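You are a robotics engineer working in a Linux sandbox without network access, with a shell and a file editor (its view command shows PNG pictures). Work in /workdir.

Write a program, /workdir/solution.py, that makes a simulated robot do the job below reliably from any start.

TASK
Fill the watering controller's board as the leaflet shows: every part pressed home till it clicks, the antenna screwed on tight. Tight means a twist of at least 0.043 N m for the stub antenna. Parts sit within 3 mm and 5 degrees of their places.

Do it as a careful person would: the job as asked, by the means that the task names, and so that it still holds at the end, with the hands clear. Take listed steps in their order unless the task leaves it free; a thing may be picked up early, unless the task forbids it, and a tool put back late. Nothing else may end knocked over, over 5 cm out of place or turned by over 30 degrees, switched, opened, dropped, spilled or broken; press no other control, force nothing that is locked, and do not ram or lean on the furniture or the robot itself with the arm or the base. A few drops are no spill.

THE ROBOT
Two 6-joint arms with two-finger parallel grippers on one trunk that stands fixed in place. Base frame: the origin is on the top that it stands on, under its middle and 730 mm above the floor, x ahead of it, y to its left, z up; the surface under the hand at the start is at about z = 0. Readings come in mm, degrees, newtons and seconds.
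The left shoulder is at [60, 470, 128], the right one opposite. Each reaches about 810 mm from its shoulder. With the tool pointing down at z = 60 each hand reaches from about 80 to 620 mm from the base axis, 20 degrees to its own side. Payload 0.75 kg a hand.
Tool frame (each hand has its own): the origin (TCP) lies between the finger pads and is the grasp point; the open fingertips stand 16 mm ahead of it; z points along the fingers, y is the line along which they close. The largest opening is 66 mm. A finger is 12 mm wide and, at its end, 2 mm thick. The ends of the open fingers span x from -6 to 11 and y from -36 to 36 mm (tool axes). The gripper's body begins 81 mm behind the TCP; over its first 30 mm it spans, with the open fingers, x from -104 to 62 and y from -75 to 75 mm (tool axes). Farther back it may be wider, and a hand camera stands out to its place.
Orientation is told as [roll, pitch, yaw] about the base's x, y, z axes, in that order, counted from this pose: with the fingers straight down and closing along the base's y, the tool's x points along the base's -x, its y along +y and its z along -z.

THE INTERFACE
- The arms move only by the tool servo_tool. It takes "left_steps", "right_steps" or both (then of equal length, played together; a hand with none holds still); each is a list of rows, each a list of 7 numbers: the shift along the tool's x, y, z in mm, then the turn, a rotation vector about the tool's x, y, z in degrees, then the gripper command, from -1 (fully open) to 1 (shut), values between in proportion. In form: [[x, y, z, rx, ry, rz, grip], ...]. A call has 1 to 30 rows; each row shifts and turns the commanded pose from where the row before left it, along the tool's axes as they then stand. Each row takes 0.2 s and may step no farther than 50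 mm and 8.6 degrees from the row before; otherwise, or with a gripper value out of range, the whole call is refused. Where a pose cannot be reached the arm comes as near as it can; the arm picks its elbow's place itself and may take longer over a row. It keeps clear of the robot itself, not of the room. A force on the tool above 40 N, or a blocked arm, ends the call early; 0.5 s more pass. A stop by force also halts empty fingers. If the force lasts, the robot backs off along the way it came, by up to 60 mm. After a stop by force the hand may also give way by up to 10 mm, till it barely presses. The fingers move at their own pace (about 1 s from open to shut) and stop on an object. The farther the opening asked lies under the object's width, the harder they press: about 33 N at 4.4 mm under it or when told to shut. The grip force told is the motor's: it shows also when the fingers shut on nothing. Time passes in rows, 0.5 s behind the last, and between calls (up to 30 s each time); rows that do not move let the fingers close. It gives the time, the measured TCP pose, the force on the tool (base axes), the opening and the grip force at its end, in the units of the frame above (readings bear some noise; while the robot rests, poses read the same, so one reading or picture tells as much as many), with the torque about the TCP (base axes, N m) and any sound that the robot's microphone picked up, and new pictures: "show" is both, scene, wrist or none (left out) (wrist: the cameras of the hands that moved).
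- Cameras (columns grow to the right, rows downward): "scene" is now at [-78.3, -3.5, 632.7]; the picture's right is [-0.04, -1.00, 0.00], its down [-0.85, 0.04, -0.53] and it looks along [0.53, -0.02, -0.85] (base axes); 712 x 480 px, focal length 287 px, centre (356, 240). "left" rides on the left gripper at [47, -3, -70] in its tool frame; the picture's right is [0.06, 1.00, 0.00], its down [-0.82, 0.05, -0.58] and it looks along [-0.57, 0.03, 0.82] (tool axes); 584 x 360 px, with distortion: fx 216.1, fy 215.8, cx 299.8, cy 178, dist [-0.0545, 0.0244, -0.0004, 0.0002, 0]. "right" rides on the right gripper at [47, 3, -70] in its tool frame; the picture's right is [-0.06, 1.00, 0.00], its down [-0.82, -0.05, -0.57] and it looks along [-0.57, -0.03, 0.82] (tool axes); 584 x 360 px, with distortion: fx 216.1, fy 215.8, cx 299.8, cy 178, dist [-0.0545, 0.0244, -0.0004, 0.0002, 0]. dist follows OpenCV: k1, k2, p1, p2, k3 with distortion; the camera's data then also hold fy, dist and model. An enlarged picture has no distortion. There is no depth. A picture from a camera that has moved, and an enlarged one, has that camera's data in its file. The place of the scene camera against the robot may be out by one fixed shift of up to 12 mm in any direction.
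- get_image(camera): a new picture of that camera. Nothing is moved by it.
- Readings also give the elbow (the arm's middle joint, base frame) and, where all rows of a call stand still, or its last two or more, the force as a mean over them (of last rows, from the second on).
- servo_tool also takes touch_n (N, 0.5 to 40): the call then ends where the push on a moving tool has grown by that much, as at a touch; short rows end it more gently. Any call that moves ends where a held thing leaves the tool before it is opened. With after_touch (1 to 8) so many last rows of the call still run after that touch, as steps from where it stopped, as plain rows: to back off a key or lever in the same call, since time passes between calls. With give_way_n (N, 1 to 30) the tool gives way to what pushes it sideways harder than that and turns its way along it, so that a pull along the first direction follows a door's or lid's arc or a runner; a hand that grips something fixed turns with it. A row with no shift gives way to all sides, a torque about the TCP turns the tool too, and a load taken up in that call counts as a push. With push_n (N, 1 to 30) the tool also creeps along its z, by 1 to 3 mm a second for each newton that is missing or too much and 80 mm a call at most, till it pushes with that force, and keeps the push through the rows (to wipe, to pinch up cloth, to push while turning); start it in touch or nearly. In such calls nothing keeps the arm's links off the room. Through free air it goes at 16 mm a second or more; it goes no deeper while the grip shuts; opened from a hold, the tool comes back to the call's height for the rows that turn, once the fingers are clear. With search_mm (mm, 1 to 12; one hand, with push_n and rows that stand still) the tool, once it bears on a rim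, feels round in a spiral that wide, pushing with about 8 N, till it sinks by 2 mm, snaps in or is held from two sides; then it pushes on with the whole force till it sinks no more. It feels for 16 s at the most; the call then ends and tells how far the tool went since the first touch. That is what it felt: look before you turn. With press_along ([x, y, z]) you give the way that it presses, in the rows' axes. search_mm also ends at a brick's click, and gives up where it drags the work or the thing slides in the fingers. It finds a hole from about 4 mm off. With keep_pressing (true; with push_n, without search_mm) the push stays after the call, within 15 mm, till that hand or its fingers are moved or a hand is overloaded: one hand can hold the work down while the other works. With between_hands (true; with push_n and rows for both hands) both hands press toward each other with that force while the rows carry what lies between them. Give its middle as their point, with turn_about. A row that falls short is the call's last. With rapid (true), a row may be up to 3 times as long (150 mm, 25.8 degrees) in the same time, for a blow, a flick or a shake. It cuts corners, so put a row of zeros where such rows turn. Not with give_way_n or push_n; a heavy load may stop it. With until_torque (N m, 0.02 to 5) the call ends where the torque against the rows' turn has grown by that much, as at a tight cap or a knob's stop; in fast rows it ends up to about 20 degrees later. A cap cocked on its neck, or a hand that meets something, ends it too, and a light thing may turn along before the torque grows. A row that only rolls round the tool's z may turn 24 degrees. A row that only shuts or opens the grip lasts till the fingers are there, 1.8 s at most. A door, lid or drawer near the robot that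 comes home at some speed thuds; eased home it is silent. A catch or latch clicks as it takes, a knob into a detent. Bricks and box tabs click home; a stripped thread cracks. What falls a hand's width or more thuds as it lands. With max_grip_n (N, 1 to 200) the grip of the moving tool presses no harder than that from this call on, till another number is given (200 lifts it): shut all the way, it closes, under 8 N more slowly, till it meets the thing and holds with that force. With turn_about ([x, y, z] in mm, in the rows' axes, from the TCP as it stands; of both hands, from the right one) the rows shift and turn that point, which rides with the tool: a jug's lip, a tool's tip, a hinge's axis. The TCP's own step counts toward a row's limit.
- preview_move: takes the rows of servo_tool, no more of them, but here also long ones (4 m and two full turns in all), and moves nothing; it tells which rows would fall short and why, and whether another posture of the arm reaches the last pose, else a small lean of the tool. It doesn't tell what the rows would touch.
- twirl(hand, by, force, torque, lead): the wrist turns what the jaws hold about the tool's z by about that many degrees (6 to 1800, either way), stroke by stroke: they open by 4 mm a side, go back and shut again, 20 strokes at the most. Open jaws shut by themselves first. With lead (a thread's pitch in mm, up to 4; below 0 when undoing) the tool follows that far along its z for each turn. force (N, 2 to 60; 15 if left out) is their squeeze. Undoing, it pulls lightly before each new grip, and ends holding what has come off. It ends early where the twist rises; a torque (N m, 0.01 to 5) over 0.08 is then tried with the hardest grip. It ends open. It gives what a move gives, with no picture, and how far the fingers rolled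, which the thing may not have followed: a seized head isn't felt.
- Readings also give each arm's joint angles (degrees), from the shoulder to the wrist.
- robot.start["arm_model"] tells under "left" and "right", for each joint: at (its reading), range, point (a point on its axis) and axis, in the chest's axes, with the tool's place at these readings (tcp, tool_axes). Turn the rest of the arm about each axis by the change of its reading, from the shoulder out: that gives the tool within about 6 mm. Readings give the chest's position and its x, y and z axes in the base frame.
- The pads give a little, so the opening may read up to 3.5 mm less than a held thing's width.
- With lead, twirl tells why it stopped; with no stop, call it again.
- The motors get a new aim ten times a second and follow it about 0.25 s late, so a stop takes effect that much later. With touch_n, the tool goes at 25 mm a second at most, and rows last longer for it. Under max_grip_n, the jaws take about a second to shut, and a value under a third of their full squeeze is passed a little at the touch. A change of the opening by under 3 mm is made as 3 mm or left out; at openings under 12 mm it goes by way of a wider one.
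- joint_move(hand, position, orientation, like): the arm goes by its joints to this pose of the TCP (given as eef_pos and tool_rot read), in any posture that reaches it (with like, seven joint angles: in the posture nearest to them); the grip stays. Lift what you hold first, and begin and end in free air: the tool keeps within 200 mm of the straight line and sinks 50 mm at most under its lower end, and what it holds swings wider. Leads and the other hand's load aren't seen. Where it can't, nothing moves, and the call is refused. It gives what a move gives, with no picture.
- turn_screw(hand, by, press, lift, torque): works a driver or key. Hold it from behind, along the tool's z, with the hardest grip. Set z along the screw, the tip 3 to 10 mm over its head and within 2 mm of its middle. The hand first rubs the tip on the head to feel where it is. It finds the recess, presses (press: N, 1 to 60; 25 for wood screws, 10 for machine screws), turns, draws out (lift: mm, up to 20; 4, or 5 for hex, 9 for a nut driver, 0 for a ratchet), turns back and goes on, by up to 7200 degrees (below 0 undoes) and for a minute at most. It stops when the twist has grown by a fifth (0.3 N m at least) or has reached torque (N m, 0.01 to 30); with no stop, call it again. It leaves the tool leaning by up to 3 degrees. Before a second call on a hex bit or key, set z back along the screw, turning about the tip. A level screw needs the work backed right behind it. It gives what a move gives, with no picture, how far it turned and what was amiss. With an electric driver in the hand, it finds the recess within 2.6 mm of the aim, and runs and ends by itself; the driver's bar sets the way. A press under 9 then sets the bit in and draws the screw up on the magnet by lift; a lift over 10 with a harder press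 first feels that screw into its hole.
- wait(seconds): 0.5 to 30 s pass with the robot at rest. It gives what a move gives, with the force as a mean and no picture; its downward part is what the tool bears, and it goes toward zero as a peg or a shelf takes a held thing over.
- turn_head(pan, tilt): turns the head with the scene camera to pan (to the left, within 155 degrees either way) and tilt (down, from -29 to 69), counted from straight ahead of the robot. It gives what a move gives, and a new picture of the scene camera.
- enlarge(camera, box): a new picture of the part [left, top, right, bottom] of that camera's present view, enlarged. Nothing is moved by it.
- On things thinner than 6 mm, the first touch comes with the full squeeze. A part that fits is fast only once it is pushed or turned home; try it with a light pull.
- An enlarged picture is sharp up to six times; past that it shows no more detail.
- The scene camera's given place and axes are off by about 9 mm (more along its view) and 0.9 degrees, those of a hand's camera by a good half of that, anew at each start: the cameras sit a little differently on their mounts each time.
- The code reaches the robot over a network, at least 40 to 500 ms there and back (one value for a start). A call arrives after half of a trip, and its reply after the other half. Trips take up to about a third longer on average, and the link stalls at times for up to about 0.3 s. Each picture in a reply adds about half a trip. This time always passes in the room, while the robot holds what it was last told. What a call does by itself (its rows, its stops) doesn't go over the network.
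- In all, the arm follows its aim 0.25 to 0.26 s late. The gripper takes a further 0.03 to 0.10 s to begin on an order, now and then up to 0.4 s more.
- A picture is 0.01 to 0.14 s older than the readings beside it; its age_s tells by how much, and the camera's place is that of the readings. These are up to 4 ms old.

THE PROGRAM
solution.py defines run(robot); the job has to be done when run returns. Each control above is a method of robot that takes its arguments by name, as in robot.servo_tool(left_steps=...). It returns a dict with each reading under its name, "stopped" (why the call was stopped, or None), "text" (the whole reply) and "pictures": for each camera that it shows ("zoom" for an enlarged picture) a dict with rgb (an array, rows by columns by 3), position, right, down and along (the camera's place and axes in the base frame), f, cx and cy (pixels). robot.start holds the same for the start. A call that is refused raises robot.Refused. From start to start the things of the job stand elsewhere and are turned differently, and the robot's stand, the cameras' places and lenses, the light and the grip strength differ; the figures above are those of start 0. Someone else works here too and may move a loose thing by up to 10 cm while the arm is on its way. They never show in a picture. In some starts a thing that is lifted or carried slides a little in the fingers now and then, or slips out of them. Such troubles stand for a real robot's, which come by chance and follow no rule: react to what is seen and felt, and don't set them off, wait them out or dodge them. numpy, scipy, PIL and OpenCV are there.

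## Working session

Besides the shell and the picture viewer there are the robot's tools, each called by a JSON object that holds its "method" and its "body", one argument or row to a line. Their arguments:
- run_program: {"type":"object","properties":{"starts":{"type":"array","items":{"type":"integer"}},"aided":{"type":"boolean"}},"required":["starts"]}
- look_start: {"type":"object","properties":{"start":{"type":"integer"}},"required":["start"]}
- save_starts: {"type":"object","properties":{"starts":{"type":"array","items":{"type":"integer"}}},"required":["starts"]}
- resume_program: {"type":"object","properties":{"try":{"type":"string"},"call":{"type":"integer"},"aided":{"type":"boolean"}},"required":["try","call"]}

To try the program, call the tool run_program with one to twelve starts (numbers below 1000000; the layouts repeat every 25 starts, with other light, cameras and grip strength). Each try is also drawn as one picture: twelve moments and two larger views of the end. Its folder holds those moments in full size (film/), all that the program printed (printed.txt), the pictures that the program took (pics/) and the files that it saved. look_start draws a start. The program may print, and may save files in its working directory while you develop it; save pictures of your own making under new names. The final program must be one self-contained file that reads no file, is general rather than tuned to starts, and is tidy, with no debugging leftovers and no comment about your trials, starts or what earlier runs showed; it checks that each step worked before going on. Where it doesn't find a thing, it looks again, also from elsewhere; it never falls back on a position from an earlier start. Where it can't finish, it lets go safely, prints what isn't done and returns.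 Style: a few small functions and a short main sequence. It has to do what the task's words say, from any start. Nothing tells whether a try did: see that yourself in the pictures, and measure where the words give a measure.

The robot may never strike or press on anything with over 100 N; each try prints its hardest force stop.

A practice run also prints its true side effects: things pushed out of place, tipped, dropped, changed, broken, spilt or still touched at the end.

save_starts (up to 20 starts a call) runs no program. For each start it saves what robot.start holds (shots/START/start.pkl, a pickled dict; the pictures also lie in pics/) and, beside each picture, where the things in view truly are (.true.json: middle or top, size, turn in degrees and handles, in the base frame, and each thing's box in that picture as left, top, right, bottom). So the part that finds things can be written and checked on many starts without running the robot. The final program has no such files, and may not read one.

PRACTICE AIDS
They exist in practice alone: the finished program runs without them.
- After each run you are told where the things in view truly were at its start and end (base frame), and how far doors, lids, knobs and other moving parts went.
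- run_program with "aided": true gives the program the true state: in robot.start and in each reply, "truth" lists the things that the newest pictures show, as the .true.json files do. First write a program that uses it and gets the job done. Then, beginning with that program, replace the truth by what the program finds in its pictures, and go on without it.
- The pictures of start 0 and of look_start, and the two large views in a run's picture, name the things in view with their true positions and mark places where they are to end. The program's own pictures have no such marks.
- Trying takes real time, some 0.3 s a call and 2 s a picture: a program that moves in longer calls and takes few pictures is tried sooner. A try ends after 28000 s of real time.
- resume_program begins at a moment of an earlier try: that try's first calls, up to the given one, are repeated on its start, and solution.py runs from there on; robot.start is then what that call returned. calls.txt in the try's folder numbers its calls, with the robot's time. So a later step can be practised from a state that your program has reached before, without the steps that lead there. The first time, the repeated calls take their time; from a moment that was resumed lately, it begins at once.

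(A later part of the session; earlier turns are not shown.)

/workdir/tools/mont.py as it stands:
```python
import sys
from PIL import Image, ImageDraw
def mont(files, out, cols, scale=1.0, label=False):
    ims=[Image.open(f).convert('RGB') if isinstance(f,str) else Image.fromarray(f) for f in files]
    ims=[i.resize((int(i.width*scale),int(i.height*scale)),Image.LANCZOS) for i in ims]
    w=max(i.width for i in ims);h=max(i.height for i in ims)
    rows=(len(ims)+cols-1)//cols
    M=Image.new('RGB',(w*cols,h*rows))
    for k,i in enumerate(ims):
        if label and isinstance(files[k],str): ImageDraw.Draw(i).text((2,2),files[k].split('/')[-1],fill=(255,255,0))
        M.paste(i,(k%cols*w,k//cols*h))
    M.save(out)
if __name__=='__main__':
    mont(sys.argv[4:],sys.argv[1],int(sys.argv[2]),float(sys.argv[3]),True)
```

View /workdir/tmp/a.png

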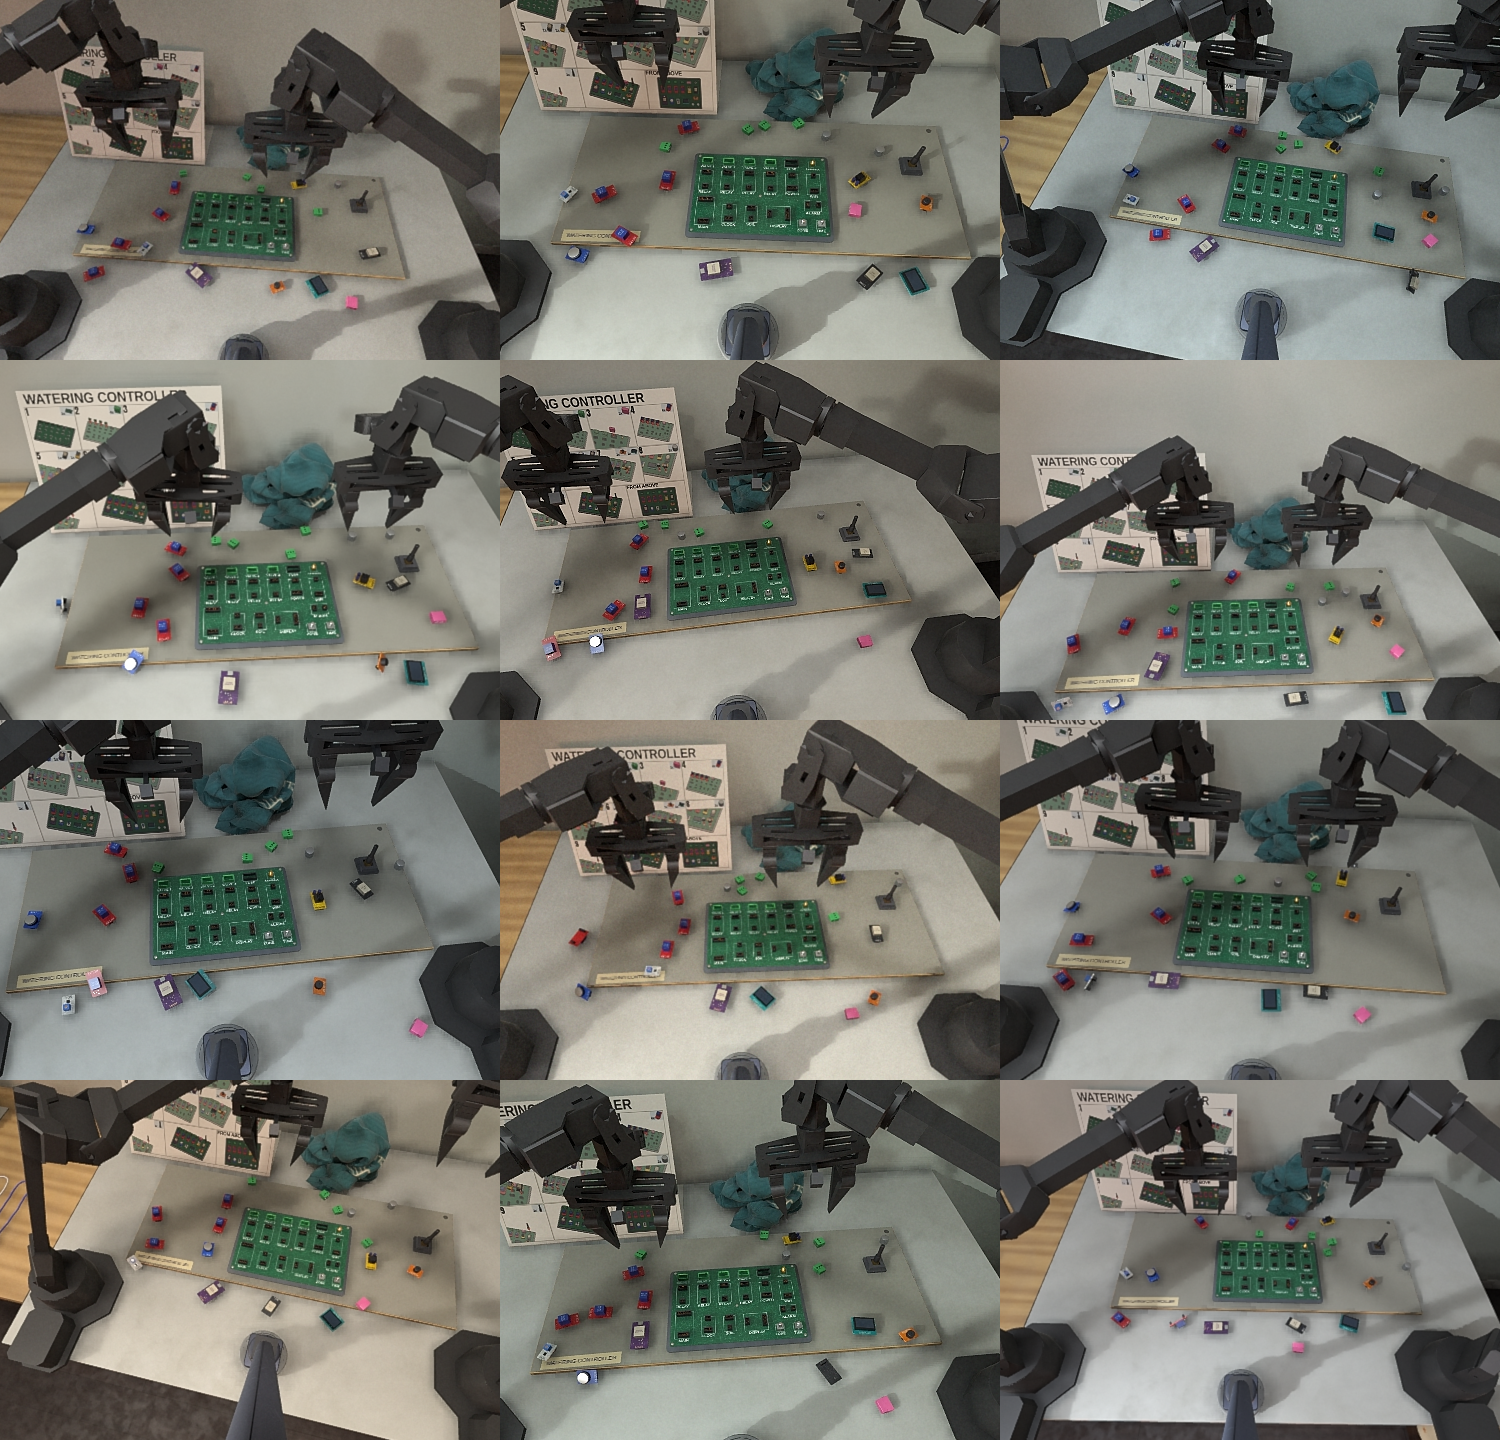

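```bash
cd /workdir; python3 - <<'EOF'
import json, numpy as np
c=json.load(open('runs/004_start0/pics/011_zoom.json'))
def bp(u,v,z):
    d=np.array(c['along'])+np.array(c['right'])*(u-c['cx'])/c['f']+np.array(c['down'])*(v-c['cy'])/c['f']
    p=np.array(c['position']); return (p+d*(z-p[2])/d[2]).round()
print(bp(325,465,8),bp(245,124,20),bp(315,173,20),bp(420,165,25),bp(296,247,25),bp(380,305,25))
EOF
cat > solution.py <<'EOF'
import numpy as np, time, pickle
from scipy.spatial.transform import Rotation as Rot
R0=np.diag([-1.,1,-1])
def run(robot):
    t0=time.time()
    truth=robot.start['truth']
    out=[]
    def rec(tag,r,h):
        z=r['pictures']['zoom']
        out.append(dict(tag=tag,hand=h,pic=z,read={k:v for k,v in last.items() if k.startswith(h)}))
    park={'left':[250,420,300],'right':[250,-420,300]}
    for h in park: robot.joint_move(hand=h, position=park[h], orientation=[0,0,0])
    r=robot.turn_head(pan=0,tilt=55); truth=r['truth']
    board=[t for t in truth if t['name']=='carrier board'][0]['centre']
    first = board[:2]==[329,-65] and any(t['centre']==[162,316,12] for t in truth)
    jobs=[]
    seen=set()
    for t in truth:
        key=(t['name'],t['tilt']>60)
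        if t['name']=='carrier board' or key in seen: continue
        if not first and not (t['tilt']>60 and t['name']!='terminal block'): continue
        if t['name']=='terminal block' and t['centre'][1]<100: continue
        seen.add(key)
        jobs.append((t['name']+'_%d'%t['tilt'],t['centre'],140,146))
    if first:
        jobs+=[('fuse',[176,-253,8],140,146),('knob',[405,-295,20],140,120),('antenna',[408,-385,45],170,170)]
    def shoot(tag,h,p,yaw,pitch,dist,w):
        nonlocal last
        R=Rot.from_euler('z',yaw,degrees=True).as_matrix()@Rot.from_euler('y',pitch,degrees=True).as_matrix()
        tip=np.array([47,0,-70.])+dist*np.array([-np.sin(.26),0,np.cos(.26)])
        pos=np.array(p)-R@R0@tip+[0,0,10]
        try:
            last=robot.joint_move(hand=h,position=pos.tolist(),orientation=Rot.from_matrix(R).as_euler('xyz',degrees=True).tolist())
        except robot.Refused as e:
            print(tag,yaw,pitch,'refused'); return
        hh=w*360/584
        rec(tag,robot.enlarge(camera=h,box=[300-w/2,96-hh/2,300+w/2,96+hh/2]),h)
    last=None
    for h in park:
        for tag,p,dist,w in jobs:
            if (p[1]>0)!=(h=='left'): continue
            for yaw,pitch in ((-100,-30),(-45,-30),(0,0),(0,-30),(50,-30),(100,-30)):
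                shoot(tag,h,p,yaw,pitch,dist,w)
        if first:
            for dy in ((105,35) if h=='left' else (-35,-105)):
                for dx in (-60,0,60):
                    for yaw,pitch in ((0,0),(-60 if h=='left' else 60,-25)):
                        shoot('board',h,[board[0]+dx,board[1]+dy,28],yaw,pitch,160,195)
        robot.joint_move(hand=h, position=park[h], orientation=[0,0,0])
    pickle.dump(dict(out=out,truth=truth,model=robot.start['arm_model']),open('data.pkl','wb'))
    print(time.time()-t0)
EOF
```

```text
[ 163. -253.    8.] [ 462. -255.   20.] [ 407. -304.   20.] [ 412. -393.   25.] [ 330. -268.   25.] [ 278. -320.   25.]
```

```bash
cd /workdir; sed -i 's/\[176,-253,8\]/[166,-245,8]/; s/\[405,-295,20\]/[410,-296,20]/; s/\[408,-385,45\]/[415,-385,45]/' solution.py
```

```text
(no output)
```

{"method": "run_program", "body": {
  "starts": [0,12,23],
  "aided": true
}}

```text
start 0: the program ran to its end; ended at 247 s after 207 calls; force stops 0; side effects: none; picture: runs/007_start0/film.png
truly, at the start (base frame, mm): carrier board middle [329.0, -65.0, 26.0], turned -90.0 degrees; valve relay middle [353.0, 127.0, 23.0], turned -95.0 degrees; terminal block middle [470.0, 158.0, 17.0], turned 10.0 degrees; valve relay middle [162.0, 316.0, 12.0], turned 6.0 degrees; terminal block middle [458.0, -22.0, 17.0], turned -71.0 degrees; valve relay middle [353.0, 274.0, 23.0], turned -70.0 degrees; terminal block middle [465.0, -76.0, 17.0], turned 29.0 degrees; valve relay middle [509.0, -161.0, 23.0], turned -171.0 degrees; terminal block middle [500.0, -86.0, 17.0], turned 178.0 degrees; power module middle [334.0, -260.0, 23.0], turned -88.0 degrees; wireless board middle [199.0, -341.0, 15.0], turned 49.0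 degrees; main controller middle [268.0, 130.0, 20.0], turned -89.0 degrees; timer board middle [188.0, 161.0, 10.0], turned -158.0 degrees; soil sensor board middle [316.0, 196.0, 21.0], turned 29.0 degrees; display module middle [184.0, -115.0, 9.0], turned 28.0 degrees; alarm buzzer middle [280.0, -312.0, 21.0], turned 159.0 degrees
truly, at the end (base frame, mm): carrier board middle [329.0, -65.0, 26.0], turned -90.0 degrees; valve relay middle [353.0, 127.0, 23.0], turned -95.0 degrees; terminal block middle [470.0, 158.0, 17.0], turned 10.0 degrees; valve relay middle [162.0, 316.0, 12.0], turned 6.0 degrees; terminal block middle [458.0, -22.0, 17.0], turned -71.0 degrees; valve relay middle [353.0, 274.0, 23.0], turned -70.0 degrees; terminal block middle [465.0, -76.0, 17.0], turned 29.0 degrees; valve relay middle [509.0, -161.0, 23.0], turned -171.0 degrees; terminal block middle [500.0, -86.0, 17.0], turned 178.0 degrees; power module middle [334.0, -260.0, 23.0], turned -88.0 degrees; wireless board middle [199.0, -341.0, 15.0], turned 49.0 degrees; main controller middle [268.0, 130.0, 20.0], turned -89.0 degrees; timer board middle [188.0, 161.0, 10.0], turned -158.0 degrees; soil sensor board middle [316.0, 196.0, 21.0], turned 29.0 degrees; display module middle [184.0, -115.0, 9.0], turned 28.0 degrees; alarm buzzer middle [280.0, -312.0, 21.0], turned 159.0 degrees
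terminal block_90 100 -30 refused
board 0 0 refused
286.4658682346344

start 12: the program ran to its end; ended at 25 s after 17 calls; force stops 0; side effects: none; picture: runs/007_start12/film.png
truly, at the start (base frame, mm): carrier board middle [318.0, -16.0, 26.0], turned -91.0 degrees; valve relay middle [346.0, 175.0, 23.0], turned -96.0 degrees; terminal block middle [395.0, -209.0, 17.0], turned 119.0 degrees; valve relay middle [321.0, 264.0, 23.0], turned 178.0 degrees; terminal block middle [510.0, -97.0, 17.0], turned 77.0 degrees; valve relay middle [306.0, 330.0, 23.0], turned 14.0 degrees; terminal block middle [476.0, -226.0, 17.0], turned -159.0 degrees; valve relay middle [420.0, 206.0, 23.0], turned -165.0 degrees; terminal block middle [477.0, 195.0, 17.0], turned -122.0 degrees; power module middle [489.0, -162.0, 23.0], turned -172.0 degrees; wireless board middle [155.0, -178.0, 9.0], turned -64.0 degrees; main controller middle [261.0, 179.0, 20.0], turned -90.0 degrees; timer board middle [186.0, 274.0, 10.0], turned -2.0 degrees; soil sensor board middle [241.0, 355.0, 21.0], turned -114.0 degrees; display module middle [240.0, -265.0, 19.0], turned -99.0 degrees; alarm buzzer middle [212.0, -348.0, 21.0], turned 108.0 degrees
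truly, at the end (base frame, mm): carrier board middle [318.0, -16.0, 26.0], turned -91.0 degrees; valve relay middle [346.0, 175.0, 23.0], turned -96.0 degrees; terminal block middle [395.0, -209.0, 17.0], turned 119.0 degrees; valve relay middle [321.0, 264.0, 23.0], turned 178.0 degrees; terminal block middle [510.0, -97.0, 17.0], turned 77.0 degrees; valve relay middle [306.0, 330.0, 23.0], turned 14.0 degrees; terminal block middle [476.0, -226.0, 17.0], turned -159.0 degrees; valve relay middle [420.0, 206.0, 23.0], turned -165.0 degrees; terminal block middle [477.0, 195.0, 17.0], turned -122.0 degrees; power module middle [489.0, -162.0, 23.0], turned -172.0 degrees; wireless board middle [155.0, -178.0, 9.0], turned -64.0 degrees; main controller middle [261.0, 179.0, 20.0], turned -90.0 degrees; timer board middle [186.0, 274.0, 10.0], turned -2.0 degrees; soil sensor board middle [241.0, 355.0, 21.0], turned -114.0 degrees; display module middle [240.0, -265.0, 19.0], turned -99.0 degrees; alarm buzzer middle [212.0, -348.0, 21.0], turned 108.0 degrees
28.075844287872314

start 23: the program ran to its end; ended at 19 s after 17 calls; force stops 0; side effects: none; picture: runs/007_start23/film.png
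truly, at the start (base frame, mm): carrier board middle [329.0, -65.0, 26.0], turned -90.0 degrees; valve relay middle [492.0, 88.0, 23.0], turned -148.0 degrees; terminal block middle [509.0, -21.0, 17.0], turned 32.0 degrees; valve relay middle [179.0, 203.0, 12.0], turned -145.0 degrees; terminal block middle [457.0, -285.0, 17.0], turned -138.0 degrees; valve relay middle [317.0, 339.0, 18.0], turned -131.0 degrees; terminal block middle [495.0, 12.0, 17.0], turned -122.0 degrees; valve relay middle [345.0, 128.0, 23.0], turned 136.0 degrees; terminal block middle [461.0, -110.0, 17.0], turned 40.0 degrees; power module middle [405.0, -267.0, 23.0], turned -89.0 degrees; wireless board middle [360.0, -312.0, 20.0], turned 77.0 degrees; main controller middle [191.0, 70.0, 9.0], turned -179.0 degrees; timer board middle [315.0, 236.0, 20.0], turned -62.0 degrees; soil sensor board middle [204.0, 352.0, 10.0], turned 114.0 degrees; display module middle [159.0, -84.0, 8.0], turned -120.0 degrees; alarm buzzer middle [225.0, -373.0, 21.0], turned -88.0 degrees
truly, at the end (base frame, mm): carrier board middle [329.0, -65.0, 26.0], turned -90.0 degrees; valve relay middle [492.0, 88.0, 23.0], turned -148.0 degrees; terminal block middle [509.0, -21.0, 17.0], turned 32.0 degrees; valve relay middle [179.0, 203.0, 12.0], turned -145.0 degrees; terminal block middle [457.0, -285.0, 17.0], turned -138.0 degrees; valve relay middle [317.0, 339.0, 18.0], turned -131.0 degrees; terminal block middle [495.0, 12.0, 17.0], turned -122.0 degrees; valve relay middle [345.0, 128.0, 23.0], turned 136.0 degrees; terminal block middle [461.0, -110.0, 17.0], turned 40.0 degrees; power module middle [405.0, -267.0, 23.0], turned -89.0 degrees; wireless board middle [360.0, -312.0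, 20.0], turned 77.0 degrees; main controller middle [191.0, 70.0, 9.0], turned -179.0 degrees; timer board middle [315.0, 236.0, 20.0], turned -62.0 degrees; soil sensor board middle [204.0, 352.0, 10.0], turned 114.0 degrees; display module middle [159.0, -84.0, 8.0], turned -120.0 degrees; alarm buzzer middle [225.0, -373.0, 21.0], turned -88.0 degrees
23.67100763320923
```

```bash
cd /workdir; ls runs; ls -la runs/*_start12 runs/*_start23 | head -30
```

```text
002_start1
004_start0
005_start0
006_start0
007_start0
007_start12
007_start23
runs/007_start12:
total 4716
drwxr-xr-x 4 agent agent    4096 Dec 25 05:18 .
drwxr-xr-x 9 agent agent    4096 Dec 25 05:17 ..
-rw-r--r-- 1 agent agent     323 Jan  1  1970 calls.txt
-rw-r--r-- 1 agent agent 3782673 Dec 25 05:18 data.pkl
drwxr-xr-x 2 agent agent    4096 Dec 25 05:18 film
-rw-r--r-- 1 agent agent 1015796 Jan  1  1970 film.png
drwxr-xr-x 2 agent agent    4096 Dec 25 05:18 pics
-rw-r--r-- 1 agent agent      19 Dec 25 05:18 printed.txt
-rw-r--r-- 1 agent agent    2562 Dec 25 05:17 solution.py

runs/007_start23:
total 4812
drwxr-xr-x 4 agent agent    4096 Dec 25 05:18 .
drwxr-xr-x 9 agent agent    4096 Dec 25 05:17 ..
-rw-r--r-- 1 agent agent     322 Jan  1  1970 calls.txt
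-rw-r--r-- 1 agent agent 3782627 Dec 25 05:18 data.pkl
drwxr-xr-x 2 agent agent    4096 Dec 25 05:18 film
-rw-r--r-- 1 agent agent 1113179 Jan  1  1970 film.png
drwxr-xr-x 2 agent agent    4096 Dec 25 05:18 pics
-rw-r--r-- 1 agent agent      18 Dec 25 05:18 printed.txt
-rw-r--r-- 1 agent agent    2562 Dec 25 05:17 solution.py
```

```bash
cd /workdir; ls -la --time-style=full-iso runs/007*/data.pkl; python3 - <<'EOF'
import sys; sys.path.insert(0,'tools')
from mont import mont
import pickle, collections
D=pickle.load(open('runs/007_start0/data.pkl','rb'))['out']
g=collections.OrderedDict()
for d in D: g.setdefault(d['tag'],[]).append(d['pic']['rgb'])
print({k:len(v) for k,v in g.items()})
mont([g['board'][i] for i in (0,1,2,4,11,13,15,16,20)],'tmp/a.png',3,1)
EOF
```

```text
-rw-r--r-- 1 agent agent 62977315 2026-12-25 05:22:32.427596147 +0000 runs/007_start0/data.pkl
-rw-r--r-- 1 agent agent  3782673 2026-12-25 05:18:12.910414091 +0000 runs/007_start12/data.pkl
-rw-r--r-- 1 agent agent  3782627 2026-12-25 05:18:10.215586563 +0000 runs/007_start23/data.pkl
{'valve relay_0': 6, 'terminal block_90': 5, 'valve relay_180': 6, 'main controller_0': 6, 'timer board_41': 6, 'soil sensor board_0': 6, 'board': 23, 'power module_0': 6, 'wireless board_17': 6, 'display module_7': 6, 'alarm buzzer_0': 6, 'fuse': 6, 'knob': 6, 'antenna': 6}
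```

View /workdir/tmp/a.png

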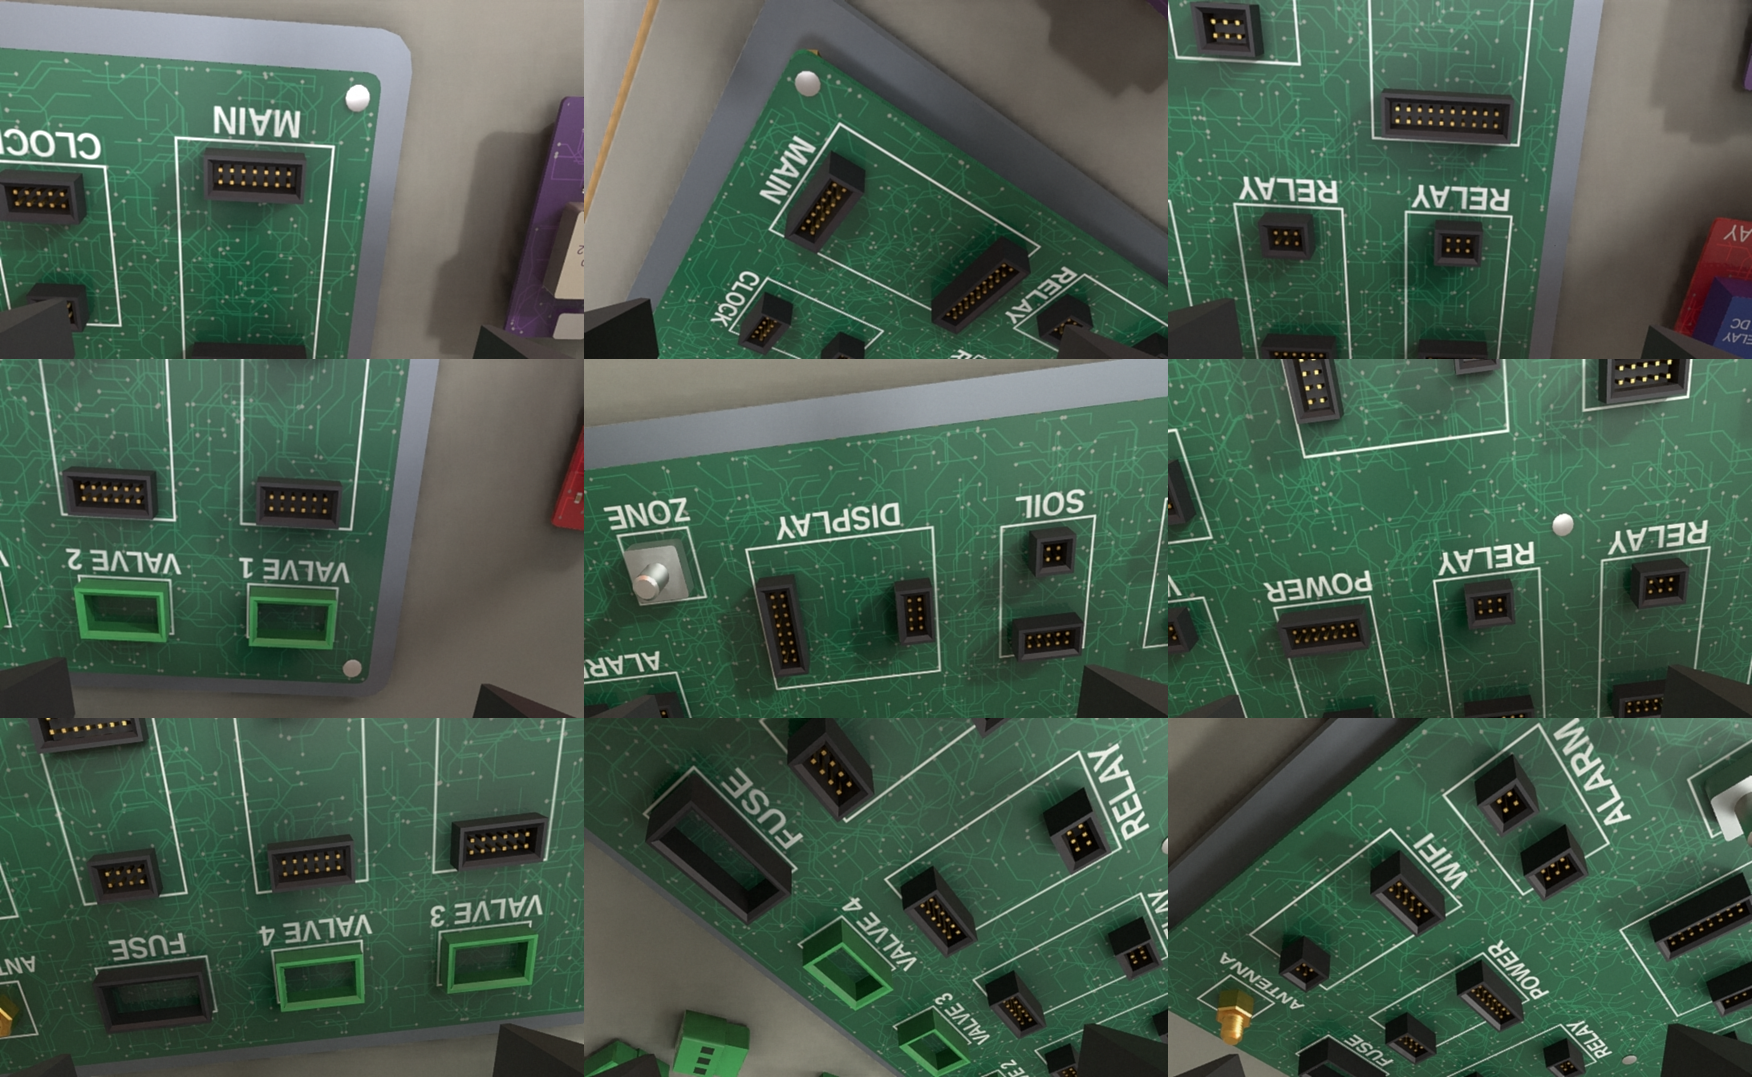

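```bash
cd /workdir; python3 - <<'EOF'
import sys; sys.path.insert(0,'tools')
from mont import mont
import pickle, collections
D=pickle.load(open('runs/007_start0/data.pkl','rb'))['out']
g=collections.OrderedDict()
for d in D: g.setdefault(d['tag'],[]).append(d['pic']['rgb'][:,112:472])
ks=[k for k in g if k!='board']
def rows(ks,idx): return [g[k][min(i,len(g[k])-1)] for k in ks for i in idx]
mont(rows(ks[:4],(0,1,2,4,5)),'tmp/a.png',5,1)
mont(rows(ks[4:8],(0,1,2,4,5)),'tmp/b.png',5,1)
mont(rows(ks[8:],(0,1,2,4,5)),'tmp/c.png',5,.9)
EOF
```

```text
(no output)
```

View /workdir/tmp/a.png

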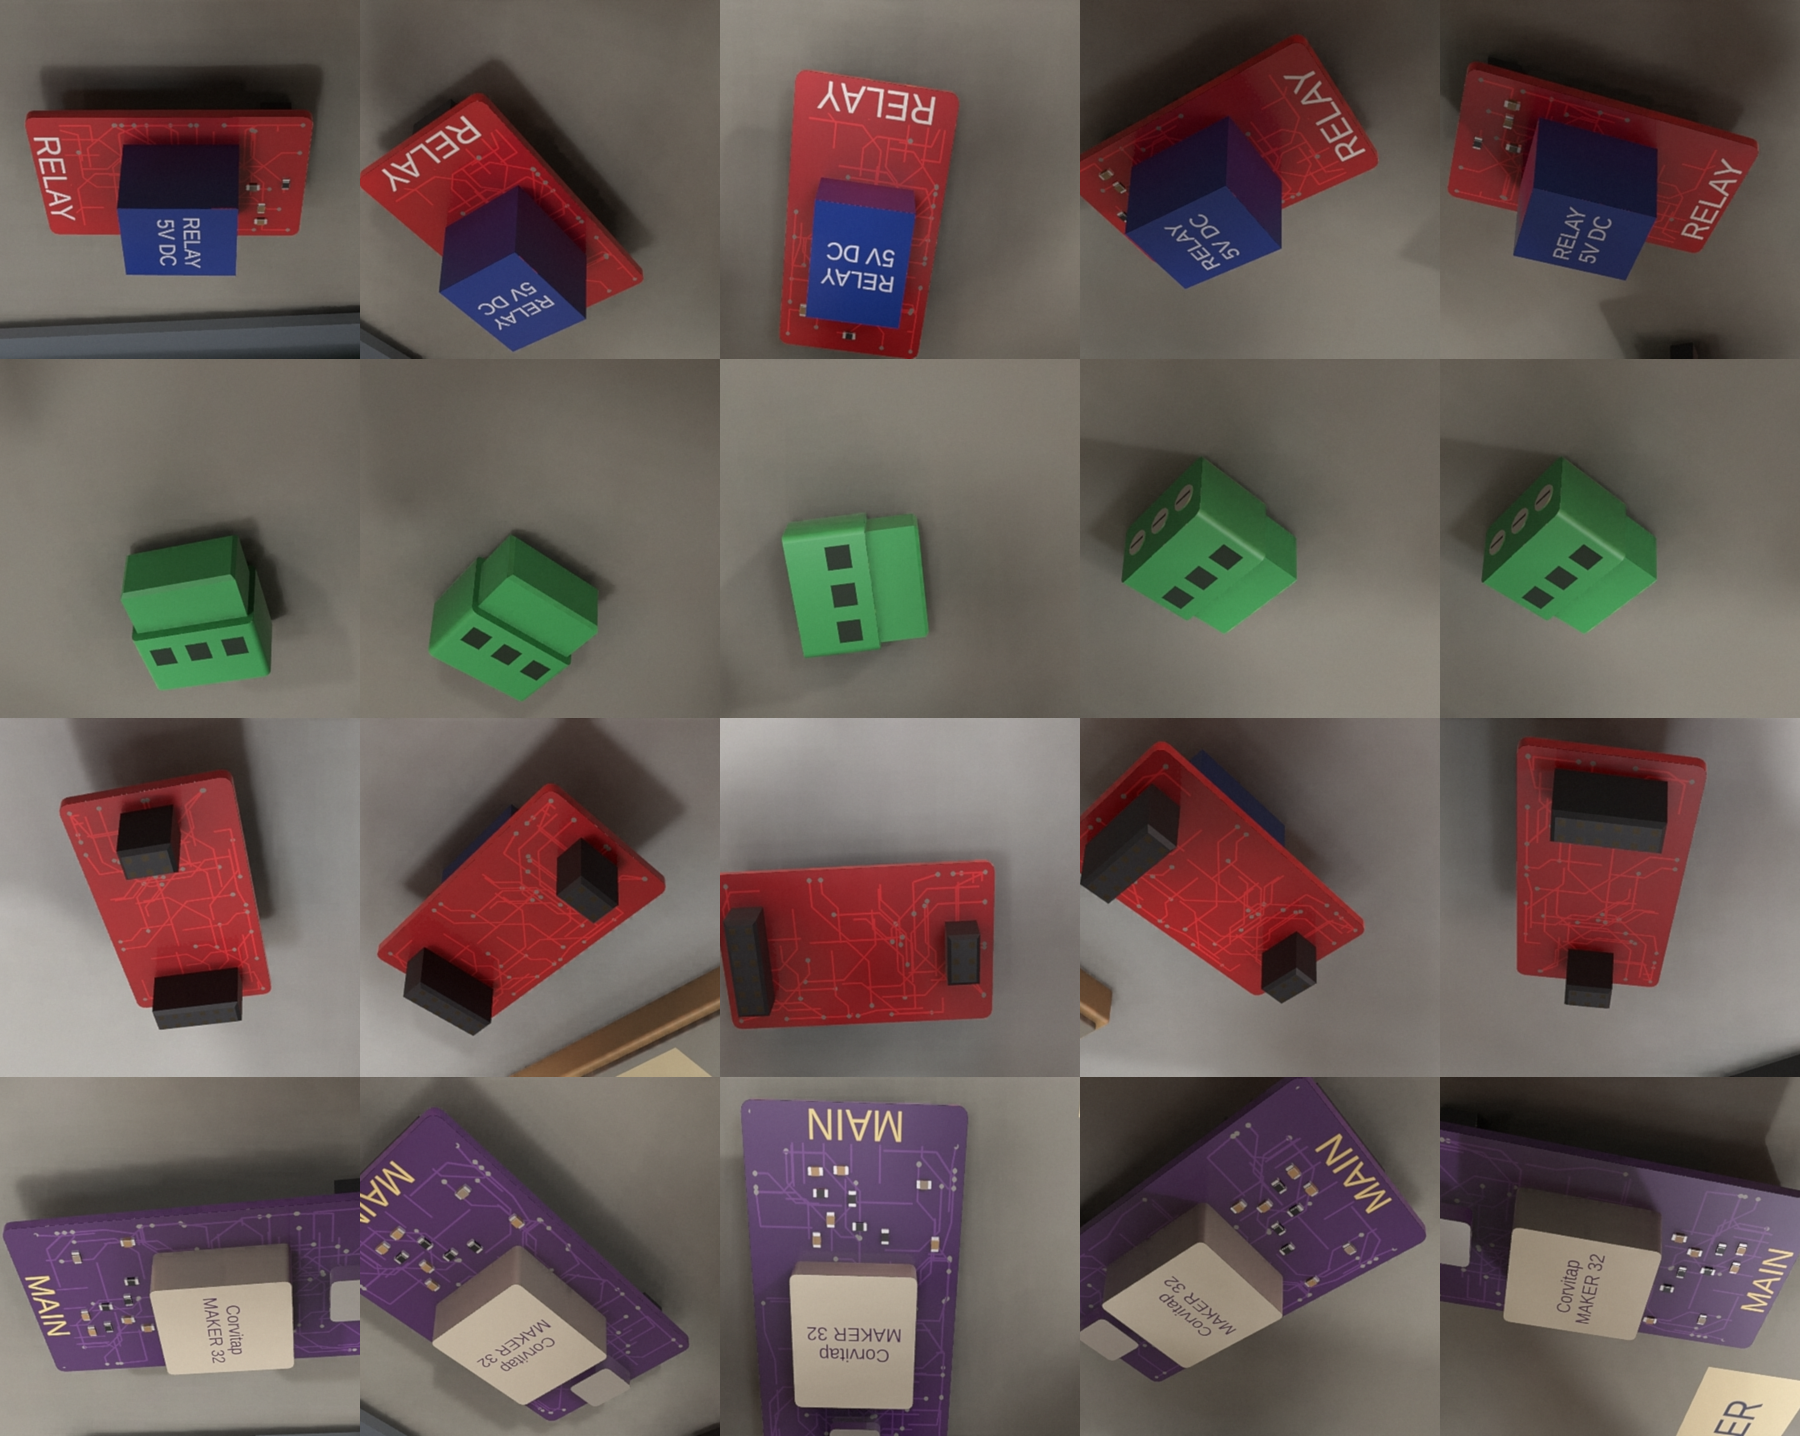

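View /workdir/tmp/b.png

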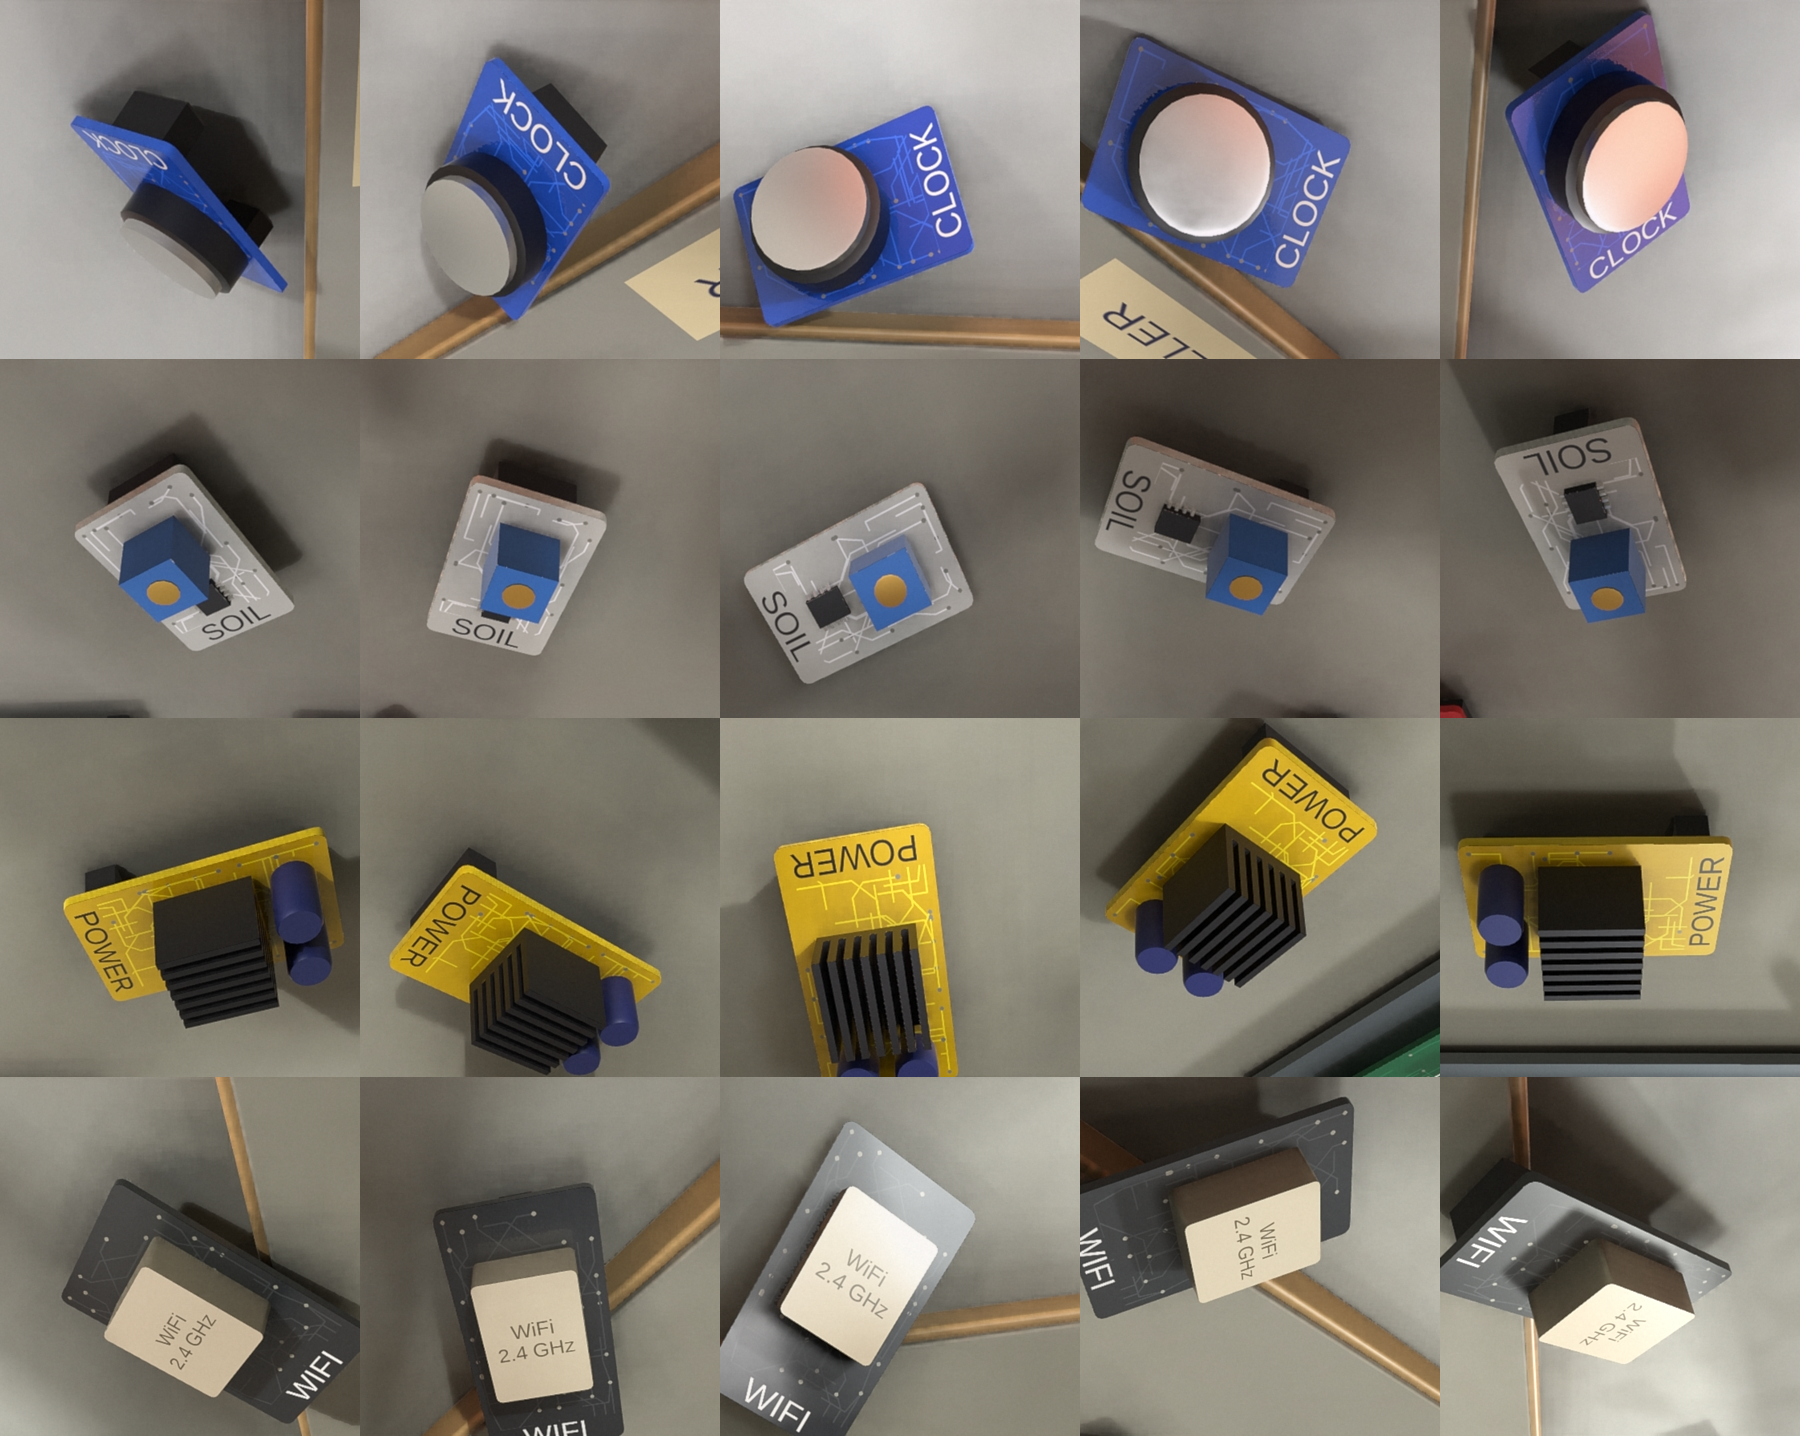

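View /workdir/tmp/c.png

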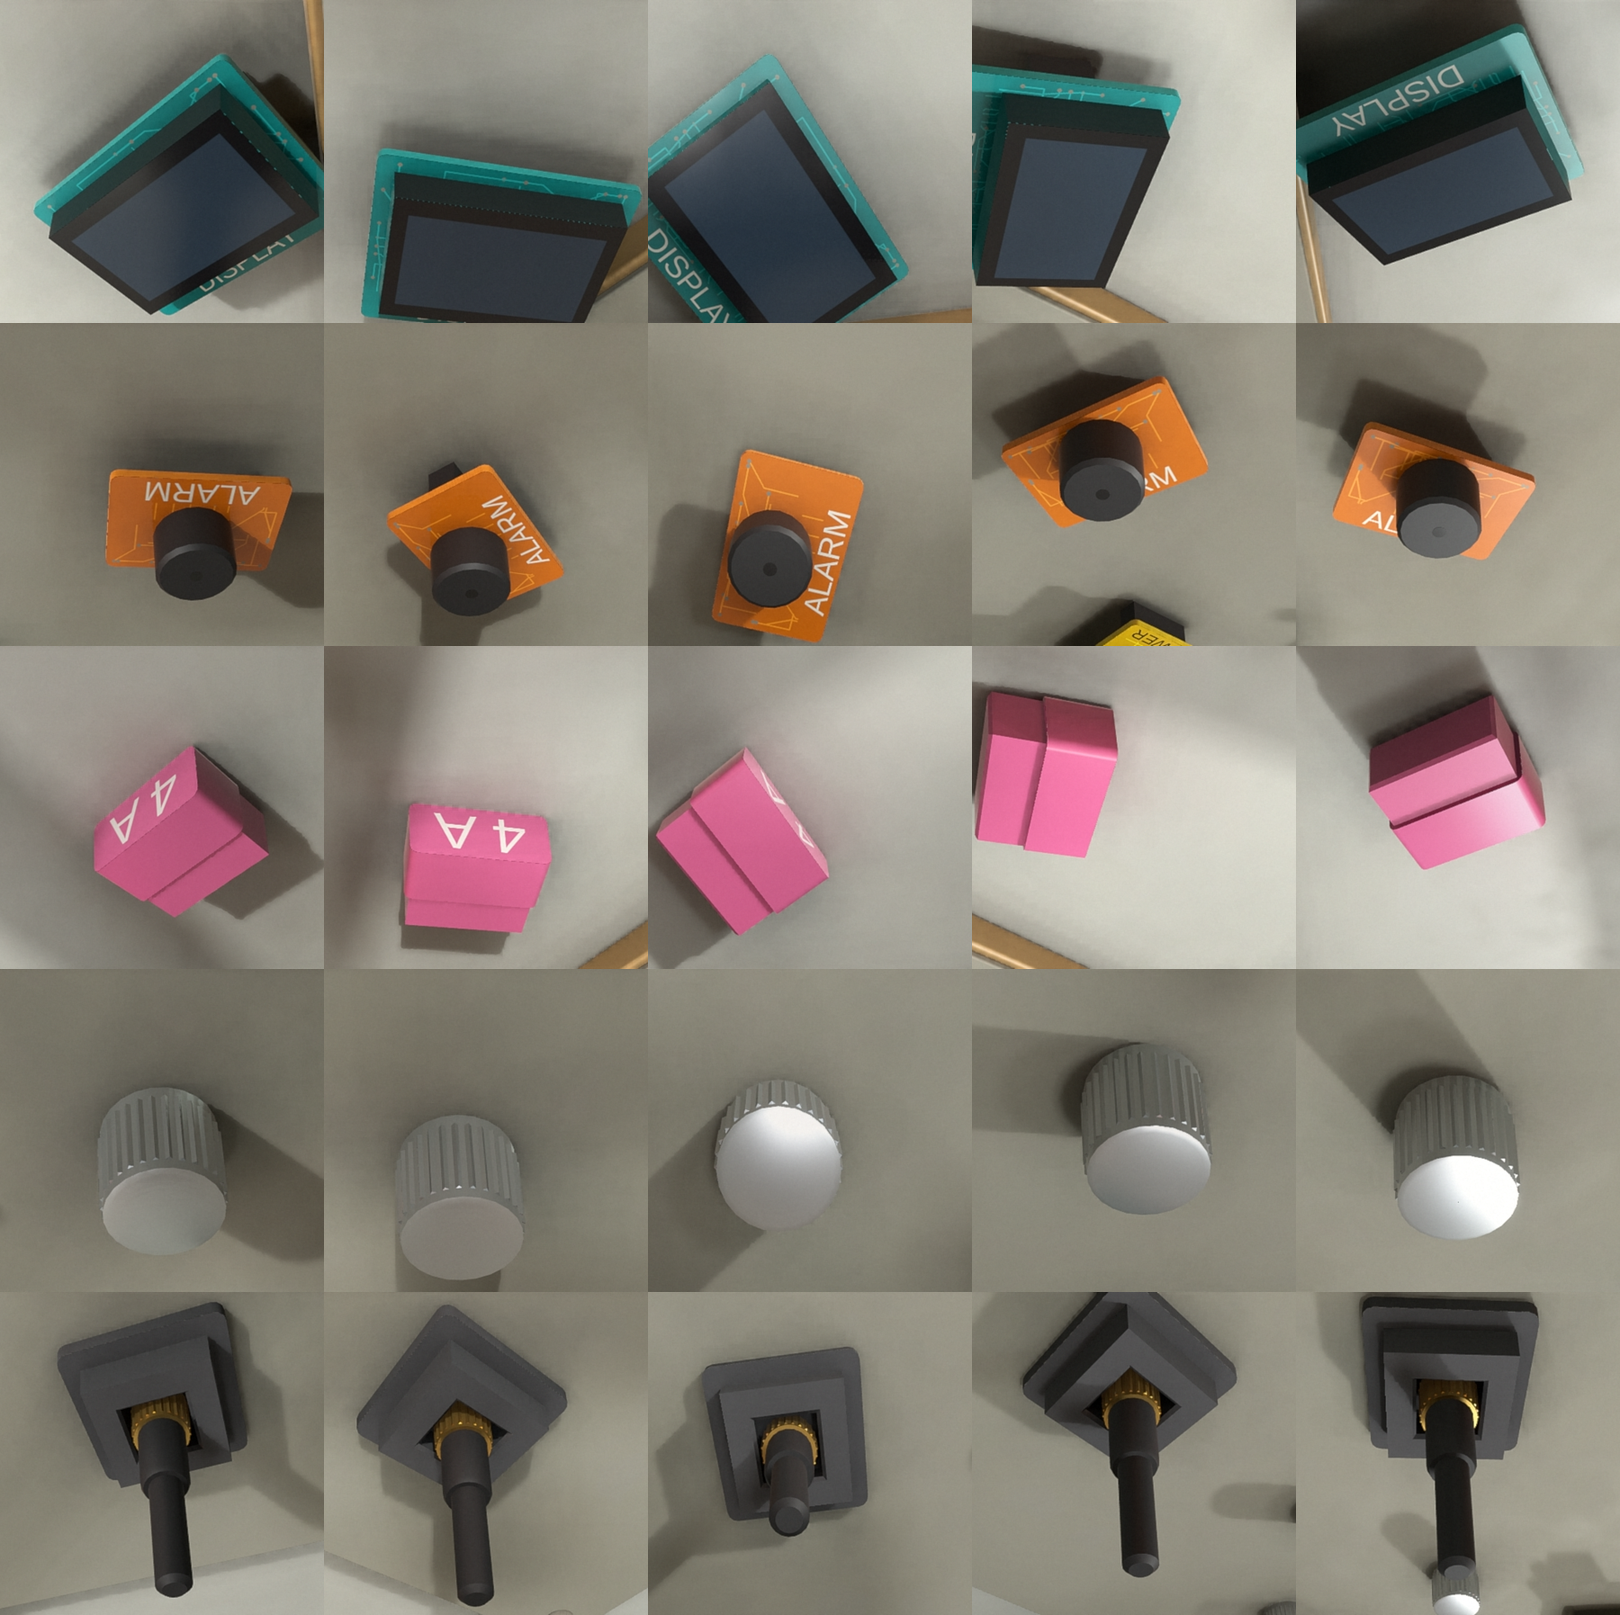

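```bash
cd /workdir
python3 - <<'EOF'
import json, numpy as np, cv2
c=json.load(open('runs/004_start0/pics/009_zoom.json')); im=cv2.imread('runs/004_start0/pics/009_zoom.png')
def bp(u,v,z):
    d=np.array(c['along'])+np.array(c['right'])*(u-c['cx'])/c['f']+np.array(c['down'])*(v-c['cy'])/c['f']
    p=np.array(c['position']); return (p+d*(z-p[2])/d[2]).round(1)
P=[(154,131),(574,131),(627.5,391.5),(137,391.5)]
print([bp(*p,26) for p in P], bp(373,263.5,26))
H=cv2.getPerspectiveTransform(np.float32(P),np.float32([(-130,87),(130,87),(130,-87),(-130,-87)]))
S=np.array([[5,0,725],[0,-5,510],[0,0,1.]])
o=cv2.warpPerspective(im,S@H,(1450,1020),flags=cv2.INTER_CUBIC)
for x in range(-140,141,20):
    cv2.line(o,(725+5*x,0),(725+5*x,1020),(0,160,255),1); cv2.putText(o,str(x),(727+5*x,12),0,.45,(0,255,255))
for y in range(-100,101,20):
    cv2.line(o,(0,510-5*y),(1450,510-5*y),(0,160,255),1); cv2.putText(o,str(y),(0,508-5*y),0,.45,(0,255,255))
cv2.imwrite('tmp/a.png',o)
EOF
```

```text
[array([417.1,  60.2,  26. ]), array([ 416.7, -202.9,   26. ]), array([ 239.7, -202. ,   26. ]), array([240.1,  60.7,  26. ])] [320.  -70.8  26. ]
```

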